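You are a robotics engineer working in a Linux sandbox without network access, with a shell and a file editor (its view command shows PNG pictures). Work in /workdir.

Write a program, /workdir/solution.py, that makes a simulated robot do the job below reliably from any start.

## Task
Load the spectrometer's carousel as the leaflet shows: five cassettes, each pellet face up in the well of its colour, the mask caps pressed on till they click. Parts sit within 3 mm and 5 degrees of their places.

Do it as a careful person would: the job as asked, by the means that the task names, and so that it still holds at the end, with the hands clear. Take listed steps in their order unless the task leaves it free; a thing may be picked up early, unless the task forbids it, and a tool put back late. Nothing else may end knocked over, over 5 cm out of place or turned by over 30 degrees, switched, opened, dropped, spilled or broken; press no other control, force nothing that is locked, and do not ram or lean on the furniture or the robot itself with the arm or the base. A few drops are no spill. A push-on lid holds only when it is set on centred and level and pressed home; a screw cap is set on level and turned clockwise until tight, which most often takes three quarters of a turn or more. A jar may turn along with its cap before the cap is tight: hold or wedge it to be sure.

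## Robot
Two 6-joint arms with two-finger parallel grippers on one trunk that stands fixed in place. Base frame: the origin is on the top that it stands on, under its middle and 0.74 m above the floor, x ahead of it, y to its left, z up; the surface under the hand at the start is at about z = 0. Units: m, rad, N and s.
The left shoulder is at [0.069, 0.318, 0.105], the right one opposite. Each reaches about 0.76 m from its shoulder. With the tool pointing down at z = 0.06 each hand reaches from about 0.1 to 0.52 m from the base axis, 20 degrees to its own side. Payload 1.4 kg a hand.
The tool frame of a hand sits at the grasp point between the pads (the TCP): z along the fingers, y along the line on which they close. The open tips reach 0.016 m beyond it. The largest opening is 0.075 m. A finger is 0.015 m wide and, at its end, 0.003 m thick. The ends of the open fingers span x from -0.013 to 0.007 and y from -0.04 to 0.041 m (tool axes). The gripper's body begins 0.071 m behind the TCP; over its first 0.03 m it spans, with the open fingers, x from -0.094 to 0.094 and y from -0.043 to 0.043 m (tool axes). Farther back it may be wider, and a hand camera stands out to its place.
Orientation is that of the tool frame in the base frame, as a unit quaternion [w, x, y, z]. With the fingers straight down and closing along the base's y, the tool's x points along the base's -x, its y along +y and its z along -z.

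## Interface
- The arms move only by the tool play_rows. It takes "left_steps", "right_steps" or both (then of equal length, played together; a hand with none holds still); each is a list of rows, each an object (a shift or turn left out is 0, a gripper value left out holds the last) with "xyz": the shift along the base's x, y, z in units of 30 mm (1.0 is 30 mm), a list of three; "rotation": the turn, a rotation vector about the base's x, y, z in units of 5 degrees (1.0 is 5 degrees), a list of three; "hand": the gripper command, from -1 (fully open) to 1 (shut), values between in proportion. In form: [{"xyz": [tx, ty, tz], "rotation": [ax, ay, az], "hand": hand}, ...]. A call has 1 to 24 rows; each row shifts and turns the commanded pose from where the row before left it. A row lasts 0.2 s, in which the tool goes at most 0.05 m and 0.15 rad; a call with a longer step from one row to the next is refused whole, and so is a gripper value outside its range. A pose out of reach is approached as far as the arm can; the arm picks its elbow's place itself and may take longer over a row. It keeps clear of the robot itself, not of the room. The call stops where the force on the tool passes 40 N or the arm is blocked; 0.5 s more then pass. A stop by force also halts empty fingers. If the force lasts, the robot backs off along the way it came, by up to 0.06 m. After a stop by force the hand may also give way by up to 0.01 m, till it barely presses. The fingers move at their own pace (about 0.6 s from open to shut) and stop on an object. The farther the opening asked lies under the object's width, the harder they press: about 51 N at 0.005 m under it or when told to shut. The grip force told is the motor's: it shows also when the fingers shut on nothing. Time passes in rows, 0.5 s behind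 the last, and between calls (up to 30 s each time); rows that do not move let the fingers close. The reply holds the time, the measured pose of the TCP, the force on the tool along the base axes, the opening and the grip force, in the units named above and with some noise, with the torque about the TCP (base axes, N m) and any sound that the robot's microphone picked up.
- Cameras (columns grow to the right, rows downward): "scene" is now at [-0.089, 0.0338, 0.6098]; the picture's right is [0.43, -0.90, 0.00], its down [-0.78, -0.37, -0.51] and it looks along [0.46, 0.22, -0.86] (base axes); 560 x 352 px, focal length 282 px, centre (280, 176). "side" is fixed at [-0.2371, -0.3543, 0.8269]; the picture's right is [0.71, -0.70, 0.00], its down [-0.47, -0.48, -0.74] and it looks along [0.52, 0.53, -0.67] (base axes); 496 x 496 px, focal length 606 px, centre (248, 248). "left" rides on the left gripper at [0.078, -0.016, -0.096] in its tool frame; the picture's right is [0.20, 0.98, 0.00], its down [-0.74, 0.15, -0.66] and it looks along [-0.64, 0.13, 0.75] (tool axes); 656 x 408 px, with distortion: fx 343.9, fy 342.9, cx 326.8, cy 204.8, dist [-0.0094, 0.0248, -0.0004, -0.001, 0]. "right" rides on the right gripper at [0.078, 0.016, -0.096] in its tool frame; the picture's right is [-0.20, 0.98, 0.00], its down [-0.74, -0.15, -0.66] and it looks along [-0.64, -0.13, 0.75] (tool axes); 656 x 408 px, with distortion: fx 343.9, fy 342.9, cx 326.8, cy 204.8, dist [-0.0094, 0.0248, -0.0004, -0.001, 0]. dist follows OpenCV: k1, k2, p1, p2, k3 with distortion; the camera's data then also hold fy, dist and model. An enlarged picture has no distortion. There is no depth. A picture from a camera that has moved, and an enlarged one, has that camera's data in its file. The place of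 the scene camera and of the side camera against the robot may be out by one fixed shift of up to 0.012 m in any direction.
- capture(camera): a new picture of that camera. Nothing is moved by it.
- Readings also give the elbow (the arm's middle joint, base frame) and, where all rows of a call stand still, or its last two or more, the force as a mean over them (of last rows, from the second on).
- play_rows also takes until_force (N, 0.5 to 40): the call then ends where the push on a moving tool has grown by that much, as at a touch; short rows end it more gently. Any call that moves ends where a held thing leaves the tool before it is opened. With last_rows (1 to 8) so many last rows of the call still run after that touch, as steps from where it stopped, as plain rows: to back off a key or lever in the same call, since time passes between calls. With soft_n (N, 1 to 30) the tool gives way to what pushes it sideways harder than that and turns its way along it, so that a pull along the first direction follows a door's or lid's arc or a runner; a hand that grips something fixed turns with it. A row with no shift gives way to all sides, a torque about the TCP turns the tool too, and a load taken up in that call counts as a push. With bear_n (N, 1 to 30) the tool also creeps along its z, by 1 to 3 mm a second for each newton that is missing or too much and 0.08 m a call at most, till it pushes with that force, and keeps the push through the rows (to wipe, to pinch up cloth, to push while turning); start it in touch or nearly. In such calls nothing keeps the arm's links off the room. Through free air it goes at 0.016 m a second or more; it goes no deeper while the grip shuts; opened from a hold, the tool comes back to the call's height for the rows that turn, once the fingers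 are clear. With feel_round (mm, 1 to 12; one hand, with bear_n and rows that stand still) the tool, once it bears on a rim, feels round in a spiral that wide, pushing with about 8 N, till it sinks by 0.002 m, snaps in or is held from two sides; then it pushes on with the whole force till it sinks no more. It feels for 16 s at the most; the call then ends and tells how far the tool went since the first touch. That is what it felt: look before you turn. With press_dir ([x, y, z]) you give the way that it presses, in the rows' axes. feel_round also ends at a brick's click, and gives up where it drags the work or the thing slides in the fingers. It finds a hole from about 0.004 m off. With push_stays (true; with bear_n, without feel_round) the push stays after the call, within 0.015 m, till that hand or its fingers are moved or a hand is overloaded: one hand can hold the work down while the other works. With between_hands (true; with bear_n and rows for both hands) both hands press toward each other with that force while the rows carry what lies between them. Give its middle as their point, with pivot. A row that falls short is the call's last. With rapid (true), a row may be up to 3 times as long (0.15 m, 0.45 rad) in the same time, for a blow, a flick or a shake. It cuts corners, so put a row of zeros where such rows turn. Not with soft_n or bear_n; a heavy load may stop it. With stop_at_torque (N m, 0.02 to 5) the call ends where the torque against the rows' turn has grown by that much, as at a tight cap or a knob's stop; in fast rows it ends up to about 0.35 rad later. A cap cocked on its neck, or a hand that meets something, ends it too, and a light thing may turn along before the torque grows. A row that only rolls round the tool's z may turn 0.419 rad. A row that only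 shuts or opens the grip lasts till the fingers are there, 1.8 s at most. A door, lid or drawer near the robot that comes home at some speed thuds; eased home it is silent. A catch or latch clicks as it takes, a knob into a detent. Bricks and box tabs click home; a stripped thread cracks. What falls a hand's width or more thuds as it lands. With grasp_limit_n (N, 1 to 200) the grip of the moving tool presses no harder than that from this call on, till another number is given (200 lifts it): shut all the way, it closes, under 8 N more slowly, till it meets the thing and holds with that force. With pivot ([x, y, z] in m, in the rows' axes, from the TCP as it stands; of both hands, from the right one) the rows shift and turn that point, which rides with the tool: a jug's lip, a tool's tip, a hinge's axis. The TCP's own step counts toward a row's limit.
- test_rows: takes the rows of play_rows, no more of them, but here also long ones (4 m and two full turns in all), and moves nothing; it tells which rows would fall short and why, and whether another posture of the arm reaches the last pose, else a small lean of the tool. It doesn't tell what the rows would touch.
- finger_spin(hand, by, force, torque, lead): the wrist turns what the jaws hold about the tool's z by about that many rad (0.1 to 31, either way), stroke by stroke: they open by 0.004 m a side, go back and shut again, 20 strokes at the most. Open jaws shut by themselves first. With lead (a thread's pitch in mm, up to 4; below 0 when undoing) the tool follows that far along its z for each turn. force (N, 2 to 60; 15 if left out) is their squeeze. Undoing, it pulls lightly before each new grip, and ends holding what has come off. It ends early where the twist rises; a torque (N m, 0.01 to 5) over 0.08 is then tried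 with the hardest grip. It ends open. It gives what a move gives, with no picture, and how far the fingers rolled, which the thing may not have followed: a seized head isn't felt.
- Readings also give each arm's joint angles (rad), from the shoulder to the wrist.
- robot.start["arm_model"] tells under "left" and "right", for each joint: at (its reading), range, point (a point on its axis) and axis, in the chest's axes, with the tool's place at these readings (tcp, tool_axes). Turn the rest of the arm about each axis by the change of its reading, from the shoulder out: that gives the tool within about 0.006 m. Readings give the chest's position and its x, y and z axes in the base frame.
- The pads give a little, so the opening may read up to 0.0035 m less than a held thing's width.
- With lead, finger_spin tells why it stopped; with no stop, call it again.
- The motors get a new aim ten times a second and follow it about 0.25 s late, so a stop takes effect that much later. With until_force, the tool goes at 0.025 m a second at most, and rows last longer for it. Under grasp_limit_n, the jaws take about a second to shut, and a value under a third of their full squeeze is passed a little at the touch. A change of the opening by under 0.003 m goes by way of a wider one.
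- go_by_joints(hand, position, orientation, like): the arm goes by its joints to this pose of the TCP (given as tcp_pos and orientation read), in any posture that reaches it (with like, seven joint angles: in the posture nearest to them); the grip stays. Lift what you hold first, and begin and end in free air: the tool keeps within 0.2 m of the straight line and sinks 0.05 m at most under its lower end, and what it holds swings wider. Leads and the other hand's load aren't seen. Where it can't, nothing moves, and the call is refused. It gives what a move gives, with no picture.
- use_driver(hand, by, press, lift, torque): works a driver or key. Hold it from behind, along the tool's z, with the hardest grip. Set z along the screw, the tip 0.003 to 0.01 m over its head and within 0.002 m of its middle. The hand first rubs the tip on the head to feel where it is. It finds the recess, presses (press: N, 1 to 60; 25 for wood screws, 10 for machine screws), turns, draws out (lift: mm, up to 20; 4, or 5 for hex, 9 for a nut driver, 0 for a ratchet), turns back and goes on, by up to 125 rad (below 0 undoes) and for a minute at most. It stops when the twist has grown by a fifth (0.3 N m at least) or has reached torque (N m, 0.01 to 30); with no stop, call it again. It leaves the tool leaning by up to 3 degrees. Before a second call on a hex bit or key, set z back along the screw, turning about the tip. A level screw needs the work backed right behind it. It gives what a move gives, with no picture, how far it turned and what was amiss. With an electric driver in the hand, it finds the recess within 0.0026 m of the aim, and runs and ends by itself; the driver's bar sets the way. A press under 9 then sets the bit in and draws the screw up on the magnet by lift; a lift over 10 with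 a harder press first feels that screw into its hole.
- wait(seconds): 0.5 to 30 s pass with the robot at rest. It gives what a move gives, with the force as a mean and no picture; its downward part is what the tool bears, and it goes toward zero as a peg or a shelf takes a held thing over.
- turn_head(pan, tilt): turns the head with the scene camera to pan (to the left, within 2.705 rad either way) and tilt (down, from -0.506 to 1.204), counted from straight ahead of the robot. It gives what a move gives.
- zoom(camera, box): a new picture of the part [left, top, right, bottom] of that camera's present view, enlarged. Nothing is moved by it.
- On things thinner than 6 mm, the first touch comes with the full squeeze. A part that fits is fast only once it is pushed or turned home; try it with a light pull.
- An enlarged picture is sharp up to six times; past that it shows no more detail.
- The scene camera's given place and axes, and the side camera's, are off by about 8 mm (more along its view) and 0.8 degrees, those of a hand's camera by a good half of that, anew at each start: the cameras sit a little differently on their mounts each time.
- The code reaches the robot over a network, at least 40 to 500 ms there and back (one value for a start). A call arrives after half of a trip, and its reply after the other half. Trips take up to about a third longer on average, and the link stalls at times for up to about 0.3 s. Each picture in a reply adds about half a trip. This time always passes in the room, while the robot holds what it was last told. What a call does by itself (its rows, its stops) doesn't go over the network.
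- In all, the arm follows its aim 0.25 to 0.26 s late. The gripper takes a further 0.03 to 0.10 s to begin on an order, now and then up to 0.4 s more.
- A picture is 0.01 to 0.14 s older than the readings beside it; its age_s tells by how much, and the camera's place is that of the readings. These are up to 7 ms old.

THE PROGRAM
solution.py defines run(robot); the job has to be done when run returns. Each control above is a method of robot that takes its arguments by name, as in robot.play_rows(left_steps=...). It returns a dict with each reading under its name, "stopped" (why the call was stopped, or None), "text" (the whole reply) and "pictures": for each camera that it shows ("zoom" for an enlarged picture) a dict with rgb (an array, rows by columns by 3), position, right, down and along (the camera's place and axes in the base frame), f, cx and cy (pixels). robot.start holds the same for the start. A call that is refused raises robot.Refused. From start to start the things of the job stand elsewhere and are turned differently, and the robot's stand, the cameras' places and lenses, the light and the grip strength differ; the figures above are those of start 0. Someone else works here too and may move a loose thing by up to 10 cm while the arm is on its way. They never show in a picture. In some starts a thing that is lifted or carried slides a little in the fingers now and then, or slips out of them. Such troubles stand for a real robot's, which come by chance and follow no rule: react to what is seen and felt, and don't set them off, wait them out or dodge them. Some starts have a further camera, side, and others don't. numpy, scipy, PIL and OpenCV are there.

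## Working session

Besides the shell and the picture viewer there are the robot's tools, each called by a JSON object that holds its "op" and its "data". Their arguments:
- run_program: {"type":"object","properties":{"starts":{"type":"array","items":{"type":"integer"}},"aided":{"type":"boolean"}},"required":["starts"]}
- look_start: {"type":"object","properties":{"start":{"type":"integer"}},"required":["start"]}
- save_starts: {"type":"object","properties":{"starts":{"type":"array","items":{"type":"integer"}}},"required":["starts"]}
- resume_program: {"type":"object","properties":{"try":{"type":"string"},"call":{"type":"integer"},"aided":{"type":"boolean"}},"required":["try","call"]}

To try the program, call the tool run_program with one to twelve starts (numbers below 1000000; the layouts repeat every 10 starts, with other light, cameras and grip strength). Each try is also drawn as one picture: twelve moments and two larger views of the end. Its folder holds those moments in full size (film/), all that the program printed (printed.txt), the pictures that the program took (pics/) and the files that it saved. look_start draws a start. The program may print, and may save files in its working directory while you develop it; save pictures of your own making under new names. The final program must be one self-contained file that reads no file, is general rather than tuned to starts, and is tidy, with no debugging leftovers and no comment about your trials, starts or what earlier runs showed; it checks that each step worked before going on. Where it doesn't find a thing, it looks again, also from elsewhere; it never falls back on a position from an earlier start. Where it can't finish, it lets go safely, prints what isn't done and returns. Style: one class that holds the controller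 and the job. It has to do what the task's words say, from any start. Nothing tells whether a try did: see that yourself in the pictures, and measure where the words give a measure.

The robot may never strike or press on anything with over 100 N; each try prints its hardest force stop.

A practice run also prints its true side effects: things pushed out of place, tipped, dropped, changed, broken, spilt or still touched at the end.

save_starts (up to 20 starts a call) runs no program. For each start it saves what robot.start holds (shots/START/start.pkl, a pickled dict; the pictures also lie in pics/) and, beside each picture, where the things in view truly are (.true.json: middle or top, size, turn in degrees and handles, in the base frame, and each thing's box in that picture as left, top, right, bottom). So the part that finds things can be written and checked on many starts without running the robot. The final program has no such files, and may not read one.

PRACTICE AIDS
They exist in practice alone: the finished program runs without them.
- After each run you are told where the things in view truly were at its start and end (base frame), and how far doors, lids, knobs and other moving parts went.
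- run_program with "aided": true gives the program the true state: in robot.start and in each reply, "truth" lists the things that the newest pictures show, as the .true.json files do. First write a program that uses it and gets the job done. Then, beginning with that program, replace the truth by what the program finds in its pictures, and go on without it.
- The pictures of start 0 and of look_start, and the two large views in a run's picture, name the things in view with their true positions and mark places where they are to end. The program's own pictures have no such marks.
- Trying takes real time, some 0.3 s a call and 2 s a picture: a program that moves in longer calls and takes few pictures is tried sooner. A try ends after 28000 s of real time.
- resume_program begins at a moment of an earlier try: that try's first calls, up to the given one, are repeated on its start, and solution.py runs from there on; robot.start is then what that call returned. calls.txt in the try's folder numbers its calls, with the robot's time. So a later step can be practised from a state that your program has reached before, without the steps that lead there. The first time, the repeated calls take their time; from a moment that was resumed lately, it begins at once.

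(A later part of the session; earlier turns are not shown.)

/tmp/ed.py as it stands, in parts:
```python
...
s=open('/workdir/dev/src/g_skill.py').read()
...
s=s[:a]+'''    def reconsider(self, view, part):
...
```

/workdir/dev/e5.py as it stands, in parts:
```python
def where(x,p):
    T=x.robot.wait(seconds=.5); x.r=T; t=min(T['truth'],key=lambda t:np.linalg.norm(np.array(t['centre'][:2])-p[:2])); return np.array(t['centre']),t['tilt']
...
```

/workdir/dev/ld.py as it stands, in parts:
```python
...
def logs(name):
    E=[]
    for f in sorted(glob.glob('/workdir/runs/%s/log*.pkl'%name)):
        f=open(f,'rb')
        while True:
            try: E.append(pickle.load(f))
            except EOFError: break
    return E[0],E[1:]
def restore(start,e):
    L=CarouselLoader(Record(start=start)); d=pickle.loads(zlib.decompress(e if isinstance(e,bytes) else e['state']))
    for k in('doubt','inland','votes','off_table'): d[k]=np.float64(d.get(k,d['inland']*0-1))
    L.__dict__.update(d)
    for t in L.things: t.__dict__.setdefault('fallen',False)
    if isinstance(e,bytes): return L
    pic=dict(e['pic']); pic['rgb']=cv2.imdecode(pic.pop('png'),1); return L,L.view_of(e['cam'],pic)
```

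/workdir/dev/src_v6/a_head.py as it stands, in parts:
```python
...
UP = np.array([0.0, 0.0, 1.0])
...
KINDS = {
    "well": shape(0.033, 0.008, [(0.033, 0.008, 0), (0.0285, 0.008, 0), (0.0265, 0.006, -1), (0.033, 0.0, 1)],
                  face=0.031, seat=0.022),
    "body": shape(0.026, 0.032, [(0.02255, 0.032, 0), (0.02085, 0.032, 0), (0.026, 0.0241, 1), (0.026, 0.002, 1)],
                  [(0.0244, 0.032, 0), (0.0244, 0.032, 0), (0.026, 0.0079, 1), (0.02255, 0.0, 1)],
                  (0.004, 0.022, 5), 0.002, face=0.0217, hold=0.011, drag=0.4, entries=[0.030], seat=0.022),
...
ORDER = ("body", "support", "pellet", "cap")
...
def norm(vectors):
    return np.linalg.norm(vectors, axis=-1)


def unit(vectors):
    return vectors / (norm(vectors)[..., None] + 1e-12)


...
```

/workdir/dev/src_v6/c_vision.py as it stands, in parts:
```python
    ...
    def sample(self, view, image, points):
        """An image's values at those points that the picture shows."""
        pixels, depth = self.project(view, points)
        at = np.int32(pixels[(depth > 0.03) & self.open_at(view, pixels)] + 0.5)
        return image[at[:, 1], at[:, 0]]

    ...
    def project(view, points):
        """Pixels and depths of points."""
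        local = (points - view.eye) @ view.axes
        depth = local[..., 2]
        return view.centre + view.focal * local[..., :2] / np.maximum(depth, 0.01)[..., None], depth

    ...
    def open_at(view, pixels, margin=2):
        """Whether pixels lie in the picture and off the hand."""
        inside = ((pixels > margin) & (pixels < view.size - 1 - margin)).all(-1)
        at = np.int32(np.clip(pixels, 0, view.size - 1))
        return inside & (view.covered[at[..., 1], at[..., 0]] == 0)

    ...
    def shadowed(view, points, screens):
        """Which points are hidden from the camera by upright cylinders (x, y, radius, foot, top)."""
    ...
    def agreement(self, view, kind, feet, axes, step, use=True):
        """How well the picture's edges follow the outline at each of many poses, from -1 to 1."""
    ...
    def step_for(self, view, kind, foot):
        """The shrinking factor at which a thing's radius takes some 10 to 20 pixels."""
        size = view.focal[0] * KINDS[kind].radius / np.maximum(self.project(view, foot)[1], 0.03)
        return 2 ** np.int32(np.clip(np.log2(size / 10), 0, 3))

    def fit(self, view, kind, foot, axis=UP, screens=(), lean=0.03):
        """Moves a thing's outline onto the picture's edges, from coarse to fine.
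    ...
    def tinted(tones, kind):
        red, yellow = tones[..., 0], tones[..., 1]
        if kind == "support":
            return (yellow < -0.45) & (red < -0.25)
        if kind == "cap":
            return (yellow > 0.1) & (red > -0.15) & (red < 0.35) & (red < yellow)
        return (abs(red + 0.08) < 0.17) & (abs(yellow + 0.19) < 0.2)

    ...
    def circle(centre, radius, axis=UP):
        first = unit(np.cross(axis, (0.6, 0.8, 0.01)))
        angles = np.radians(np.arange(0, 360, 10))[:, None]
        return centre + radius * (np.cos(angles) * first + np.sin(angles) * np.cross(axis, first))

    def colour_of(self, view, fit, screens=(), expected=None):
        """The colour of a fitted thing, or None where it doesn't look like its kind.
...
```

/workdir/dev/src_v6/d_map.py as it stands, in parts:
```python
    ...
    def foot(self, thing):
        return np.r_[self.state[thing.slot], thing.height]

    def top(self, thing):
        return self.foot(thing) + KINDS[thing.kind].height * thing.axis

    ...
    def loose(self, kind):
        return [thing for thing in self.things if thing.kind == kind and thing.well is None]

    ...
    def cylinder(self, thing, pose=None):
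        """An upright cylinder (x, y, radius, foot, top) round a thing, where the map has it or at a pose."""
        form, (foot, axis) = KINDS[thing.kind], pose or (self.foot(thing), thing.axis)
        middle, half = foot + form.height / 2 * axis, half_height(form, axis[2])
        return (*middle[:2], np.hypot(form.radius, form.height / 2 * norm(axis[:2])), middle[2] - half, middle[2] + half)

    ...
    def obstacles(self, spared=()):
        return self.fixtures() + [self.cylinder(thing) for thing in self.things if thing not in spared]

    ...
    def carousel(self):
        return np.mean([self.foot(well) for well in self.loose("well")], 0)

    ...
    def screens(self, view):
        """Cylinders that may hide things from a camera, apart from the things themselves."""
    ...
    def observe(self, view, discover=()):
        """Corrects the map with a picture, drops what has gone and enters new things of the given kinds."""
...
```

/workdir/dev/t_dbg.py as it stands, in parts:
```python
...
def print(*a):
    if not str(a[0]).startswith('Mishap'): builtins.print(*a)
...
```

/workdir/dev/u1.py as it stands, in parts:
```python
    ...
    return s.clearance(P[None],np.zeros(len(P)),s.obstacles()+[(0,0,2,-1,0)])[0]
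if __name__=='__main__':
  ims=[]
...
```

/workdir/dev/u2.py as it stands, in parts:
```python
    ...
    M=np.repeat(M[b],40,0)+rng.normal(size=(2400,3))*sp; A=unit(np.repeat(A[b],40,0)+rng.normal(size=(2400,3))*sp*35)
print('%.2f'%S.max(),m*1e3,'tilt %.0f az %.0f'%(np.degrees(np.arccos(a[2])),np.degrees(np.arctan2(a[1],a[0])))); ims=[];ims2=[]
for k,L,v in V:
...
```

View /tmp/a.png

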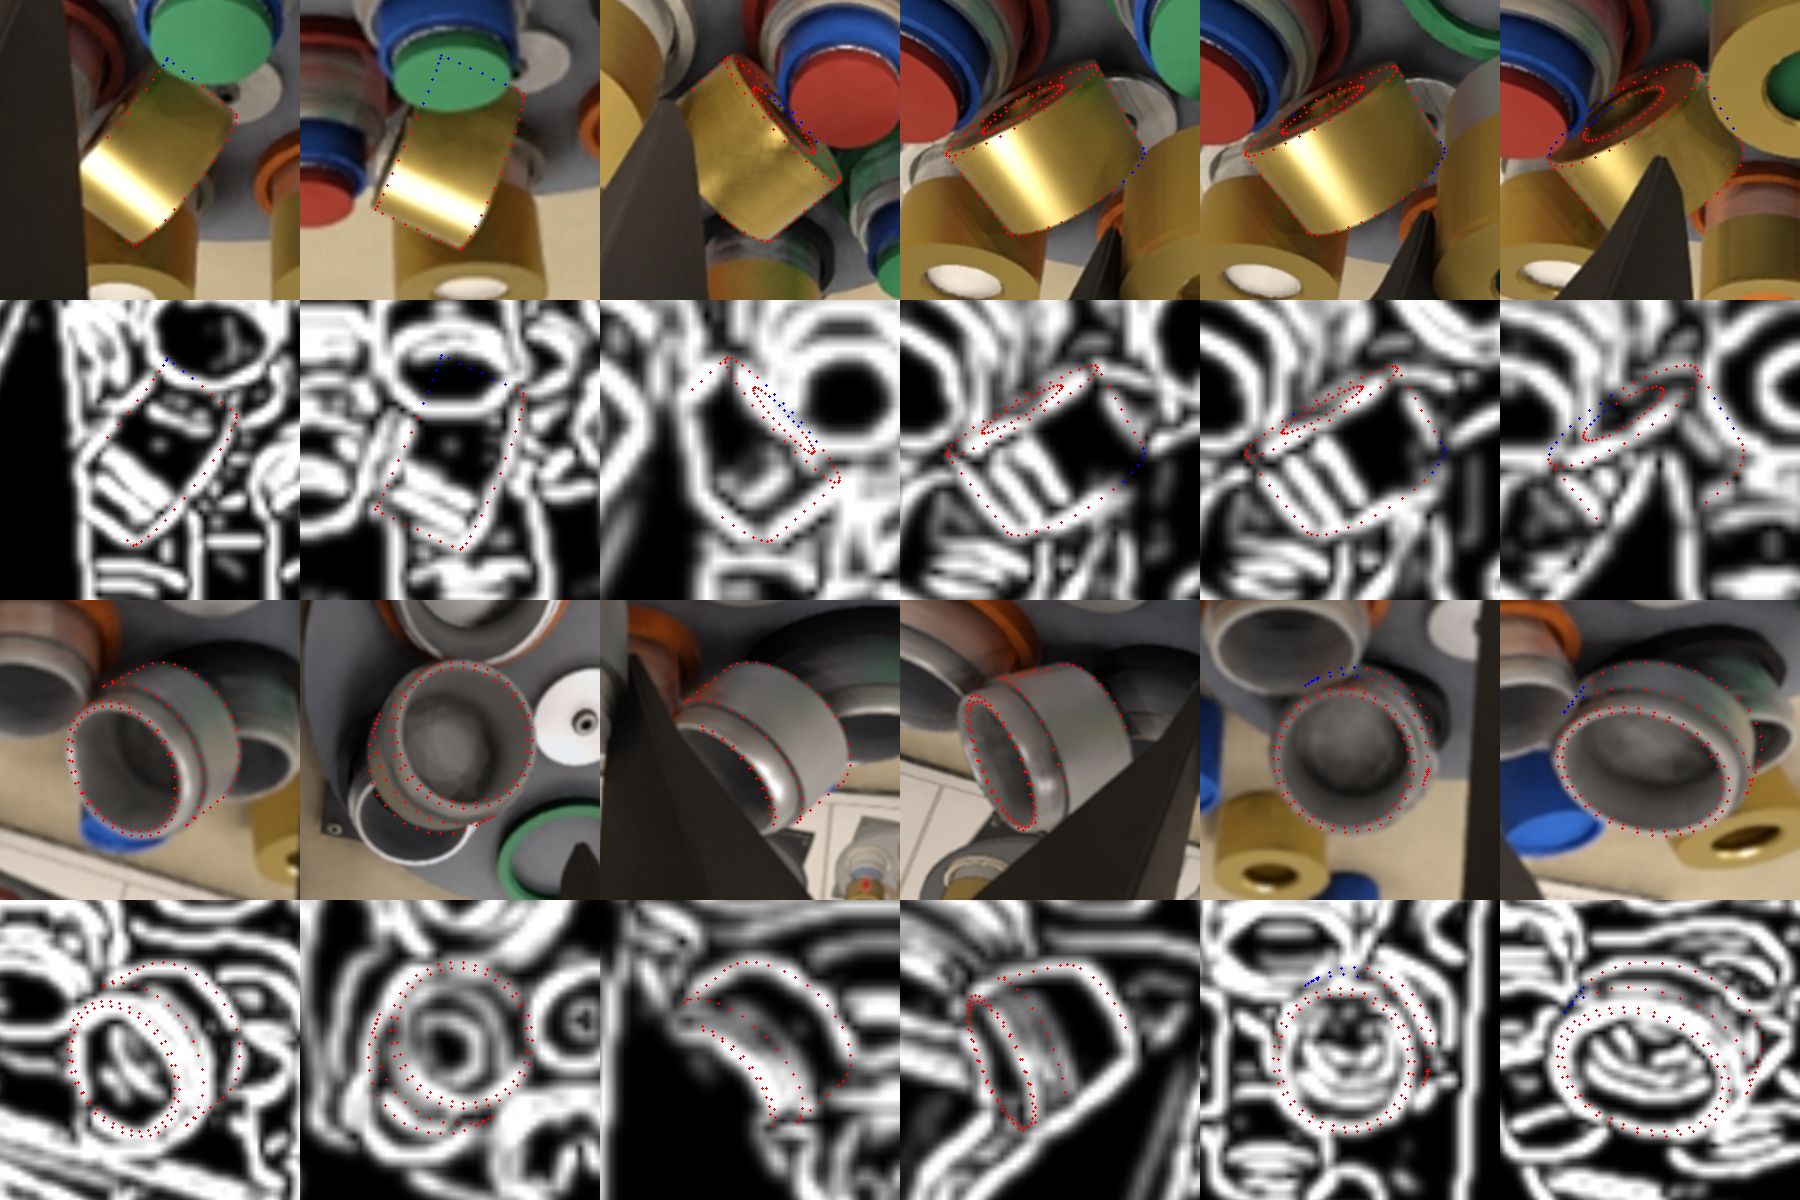

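```bash
cd /workdir/dev; export OMP_NUM_THREADS=1 OPENBLAS_NUM_THREADS=1; cat > u3.py <<'E'
"""u3.py kind:run:views ...: multi-view search over the carousel"""
from ld import *
N=int(os.environ.get('N',20000))
def perch(s,kind,middles,axes,cylinders):
    form=KINDS[kind]; x,y,radius,_,top=np.float32(cylinders).T
    first=unit(np.cross(axes,(.6,.8,.01))); second=np.cross(axes,first); ang=np.arange(10)*np.pi/5
    ring=np.cos(ang)[:,None]*first[:,None]+np.sin(ang)[:,None]*second[:,None]
    off=np.float32(np.hstack([r*form.radius*ring+z*form.height*axes[:,None] for r,z in((1,-.5),(1,0),(1,.5),(.5,-.5),(.5,.5))]))
    pts=np.float32(middles[:,None,:2])+off[...,:2]
    return ((top*((pts[...,:1]-x)**2+(pts[...,1:]-y)**2<radius**2)).max(-1)-off[...,2]).max(-1)
def rummage(s,views,kind,seed=0):
    form,centre,rng=KINDS[kind],s.carousel(),np.random.default_rng(seed)
    solid=[c for c in s.obstacles() if norm(c[:2]-centre[:2])<.18 and c[4]<.09]
    open_=[s.foot(w) for w in s.loose('well') if len(w.stack)==ORDER.index(kind)]
    cut=[(*c[:4],min(c[4],form.seat) if any(norm(c[:2]-f[:2])<.01 for f in open_) else c[4]) for c in solid]
    steps=[s.step_for(v,kind,centre+.03*UP) for v in views]
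    def score(M,A,k):
        lo,hi=perch(s,kind,M,A,cut)-.008,perch(s,kind,M,A,solid)+.002
        M[:,2]=np.clip(M[:,2],lo,hi)
        return sum(s.agreement(v,kind,M-form.height/2*A,A,min(8,st*k)) for v,st in zip(views,steps))
    M=centre+rng.uniform((-.14,-.14,-.02),(.14,.14,.08),(20*N,3)); M=M[norm((M-centre)[:,:2])<.14]
    if kind!='pellet':
        votes=np.zeros(len(M))
        for v in views:
            px,d=s.project(v,M); at=np.int32(np.clip(px,0,v.size-1)); ok=s.open_at(v,px)&~s.shadowed(v,M,solid)
            votes+=ok*np.where(cv2.blur(np.float32(s.tinted(v.tone,kind)&~v.table),(9,9))[at[:,1],at[:,0]]>.4,1,-1)
        print('   kept %.3f'%(votes>0).mean()); M=M[votes>0]
    M=np.resize(M,(N,3)); A=unit(rng.normal(size=(N,3)))
    for k,keep,sp in((2,600,.003),(2,400,.002),(1,300,.002),(1,150,.0013),(1,100,.001),(1,60,.0006),(1,60,.0004)):
        S=np.concatenate([score(m,a,k) for m,a in zip(np.array_split(M,1+len(M)//500),np.array_split(A,1+len(M)//500))])
        order=np.argsort(-S); cells=np.c_[np.rint(M/.008),np.rint(A/.35)][order]
        b=order[np.sort(np.unique(cells,axis=0,return_index=True)[1])[:keep]]; best=(S[b],M[b],A[b]); n=4000//keep
        jit=np.tile(np.r_[0,np.ones(n-1)],len(b))[:,None]*sp
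        M=np.repeat(M[b],n,0); M=M+rng.normal(size=M.shape)*jit; A=np.repeat(A[b],n,0); A=unit(A+rng.normal(size=M.shape)*jit/form.radius)
        A*=np.where((jit>0)&(rng.random((len(A),1))<.15),-1,1)
    out=[]
    for sc,m,a in zip(*best):
        if all(norm(m-o[1])>.012 for o in out): out.append((sc,m,a))
    return out[:4]
if __name__=='__main__':
  for a in sys.argv[1:]:
    kind,run,ks=a.split(':'); start,E=logs(run); V=[]
    for k in map(int,ks.split(',')):
        L,v=restore(start,E[k-1]); L.observe(v); V.append(v); v.L=L
    L=V[0].L; t=time.time(); R=rummage(L,V,kind); print(a,'%.1fs'%(time.time()-t)); form=KINDS[kind]
    for sc,m,a in R:
        F=[v.L.fit(v,kind,m-form.height/2*a,a,v.screens+[v.L.cylinder(t) for t in v.L.things],lean=.05) for v in V]
        print('   sc %.2f'%(sc/len(V)),m*1e3,'tilt %.0f az %.0f'%(np.degrees(np.arccos(a[2])),np.degrees(np.arctan2(a[1],a[0]))),' | '.join('q%.2f s%.2f d%.0f %s'%(f.quality,f.shown,norm((f.foot+f.top)/2-m)*1e3,(v.L.colour_of(v,f) or '-')[0]) if f else '--' for f,v in zip(F,V)))
E
(python3 u3.py cap:040_start89:88,108,116 cap:040_start89:88,89,120 pellet:031_start20:77,82,107 > /tmp/o1 &  python3 u3.py body:031_start23:27,42,44 body:031_start23:42,50,64 body:031_start23:44,64,80  > /tmp/o2; wait); cat /tmp/o1 /tmp/o2
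```

```text
   kept 0.088
cap:040_start89:88,108,116 9.6s
   sc 0.49 [ 428.9 -222.9   52.7] tilt 107 az -157 q0.75 s0.27 d5 p | q0.72 s0.67 d3 p | q0.76 s0.85 d2 p
   sc 0.36 [ 433.4 -236.6   81.6] tilt 141 az -39 q0.27 s0.47 d2 p | q0.32 s0.55 d3 p | q0.38 s0.86 d16 p
   sc 0.34 [ 437.5 -217.7   61.1] tilt 145 az -25 q0.24 s0.77 d1 p | q0.26 s0.55 d2 p | q0.32 s0.70 d3 p
   sc 0.32 [ 442.5 -179.2   91.9] tilt 175 az -41 q0.26 s0.97 d3 p | q0.47 s0.50 d3 p | --
   kept 0.081
cap:040_start89:88,89,120 10.1s
   sc 0.42 [ 547.2 -205.6   69.2] tilt 124 az 159 q0.26 s0.37 d2 - | q0.29 s0.20 d4 - | q0.41 s0.21 d2 -
   sc 0.38 [ 558.4 -203.9   65.3] tilt 42 az -15 q0.25 s0.31 d5 - | -- | q0.38 s0.13 d3 -
   sc 0.38 [ 533.9 -300.7   28.9] tilt 114 az -32 -- | q1.00 s0.12 d13 p | --
   sc 0.36 [ 391.2 -167.5   72.9] tilt 88 az 1 q0.22 s0.77 d7 - | q0.25 s0.78 d4 - | q0.48 s0.65 d1 p
pellet:031_start20:77,82,107 4.6s
   sc 0.77 [321.8 293.4  31.6] tilt 175 az 32 q0.87 s0.91 d4 g | q0.97 s0.58 d1 g | q0.80 s0.35 d2 g
   sc 0.63 [240.6 296.   59.5] tilt 179 az -97 q0.47 s1.00 d9 g | -- | --
   kept 0.271
body:031_start23:27,42,44 8.6s
   sc 0.65 [363.9 301.7  59.8] tilt 45 az -95 q0.65 s1.00 d2 p | q0.46 s0.93 d3 p | q0.74 s0.57 d0 p
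   kept 0.293
body:031_start23:42,50,64 9.4s
   sc 0.61 [362.9 301.4  60.4] tilt 50 az -100 q0.53 s0.94 d1 p | q0.73 s0.82 d3 p | q0.47 s0.80 d7 p
   kept 0.289
body:031_start23:44,64,80 9.5s
   sc 0.70 [363.7 300.9  61.1] tilt 51 az -102 q0.76 s0.57 d1 p | q0.47 s0.81 d7 p | q0.46 s0.92 d4 p
   sc 0.64 [287.5 226.8  35.2] tilt 168 az 145 q0.33 s0.16 d3 p | -- | --
```

```bash
cd /workdir/dev; export OMP_NUM_THREADS=1 OPENBLAS_NUM_THREADS=1; cat > u4.py <<'E'
from ld import *
np.set_printoptions(precision=2)
start,E=logs('031_start20')
for k in(77,82,107,99):
    L,v=restore(start,E[k-1]); L.observe(v); t=L.sample(v,v.tone,L.circle(np.array([.3218,.2934,.037]),.009)); print(k,'metal',np.median(t,0),np.median(L.sample(v,v.rgb,L.circle(np.array([.3218,.2934,.037]),.009)),0))
    for p in L.things:
        if p.kind=='pellet' and p.colour in('white','black'):
            t=L.sample(v,v.tone,L.circle(L.top(p),.009))
            if len(t): print('   ',p.colour,np.median(t,0),np.median(L.sample(v,v.rgb,L.circle(L.top(p),.009)),0))
for run in sorted(glob.glob('/workdir/runs/040_*'))[::2]:
    start,E=logs(os.path.basename(run)); W=[];B=[];H=[]
    for e in E[11:70:2]:
        if e['cam']=='scene': continue
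        L,v=restore(start,e)
        for p in L.things:
            if p.kind=='pellet' and p.colour in('white','black') and L.project(v,L.top(p))[1]<.3:
                pts=L.circle(L.top(p),.007); t=L.sample(v,v.tone,pts[~L.shadowed(v,pts,v.screens+[L.cylinder(o) for o in L.things if o is not p])])
                if len(t)>30: (W if p.colour=='white' else B).append(np.median(t,0))
        if len(L.loose('well'))==5:
            pts=L.circle(L.carousel()+.004*UP,.012); t=L.sample(v,v.tone,pts[~L.shadowed(v,pts,v.screens[-1:]+[L.cylinder(o) for o in L.things])])
            if len(t)>30: H.append(np.median(t,0))
    print(run[-7:],*['%s n%d %s +- %s'%(n,len(x),np.median(x,0),np.std(x,0)) for n,x in(('white',W),('black',B),('hub',H)) if x],sep='\n   ')
E
python3 u4.py
```

```text
77 metal [-0.09 -0.16  0.28] [255. 255. 255.]
    black [ 0.   -0.11 -1.63] [35. 31. 29.]
    white [-0.07 -0.1   0.26] [255. 249. 232.]
82 metal [-0.06 -0.14 -0.06] [189.5 181.  174.5]
    black [-0.   -0.1  -1.64] [35. 31. 28.]
    white [-0.09 -0.11  0.25] [255.  252.  234.5]
107 metal [-0.07 -0.16  0.06] [199.5 193.  190.5]
    white [-0.04 -0.11  0.24] [248.5 233.  217.5]
99 metal [-0.07 -0.16 -0.02] [188.  188.  182.5]
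    black [ 0.   -0.11 -1.21] [55. 51. 47.]
    white [-0.05 -0.11  0.26] [255. 252. 232.]
start80
   white n4 [-0.04 -0.09  0.16] +- [0.02 0.02 0.07]
   black n4 [-0.01 -0.13 -1.21] +- [0.   0.01 0.07]
   hub n9 [-0.06 -0.14 -0.1 ] +- [0.01 0.03 0.18]
start82
   white n1 [-0.02 -0.07  0.12] +- [0. 0. 0.]
   hub n4 [-0.07 -0.17 -0.24] +- [0.01 0.03 0.12]
start84
   white n2 [-0.04 -0.1   0.17] +- [0.   0.   0.03]
   black n4 [-0.02 -0.1  -1.4 ] +- [0.   0.02 0.18]
   hub n9 [-0.06 -0.14 -0.07] +- [0.   0.01 0.13]
start86
   hub n4 [-0.07 -0.15  0.11] +- [0.01 0.02 0.35]
start88
   white n6 [-0.03 -0.08  0.08] +- [0.   0.01 0.12]
   black n3 [-0.04 -0.15 -1.27] +- [0.01 0.02 0.07]
   hub n10 [-0.06 -0.14 -0.17] +- [0.02 0.02 0.28]
```

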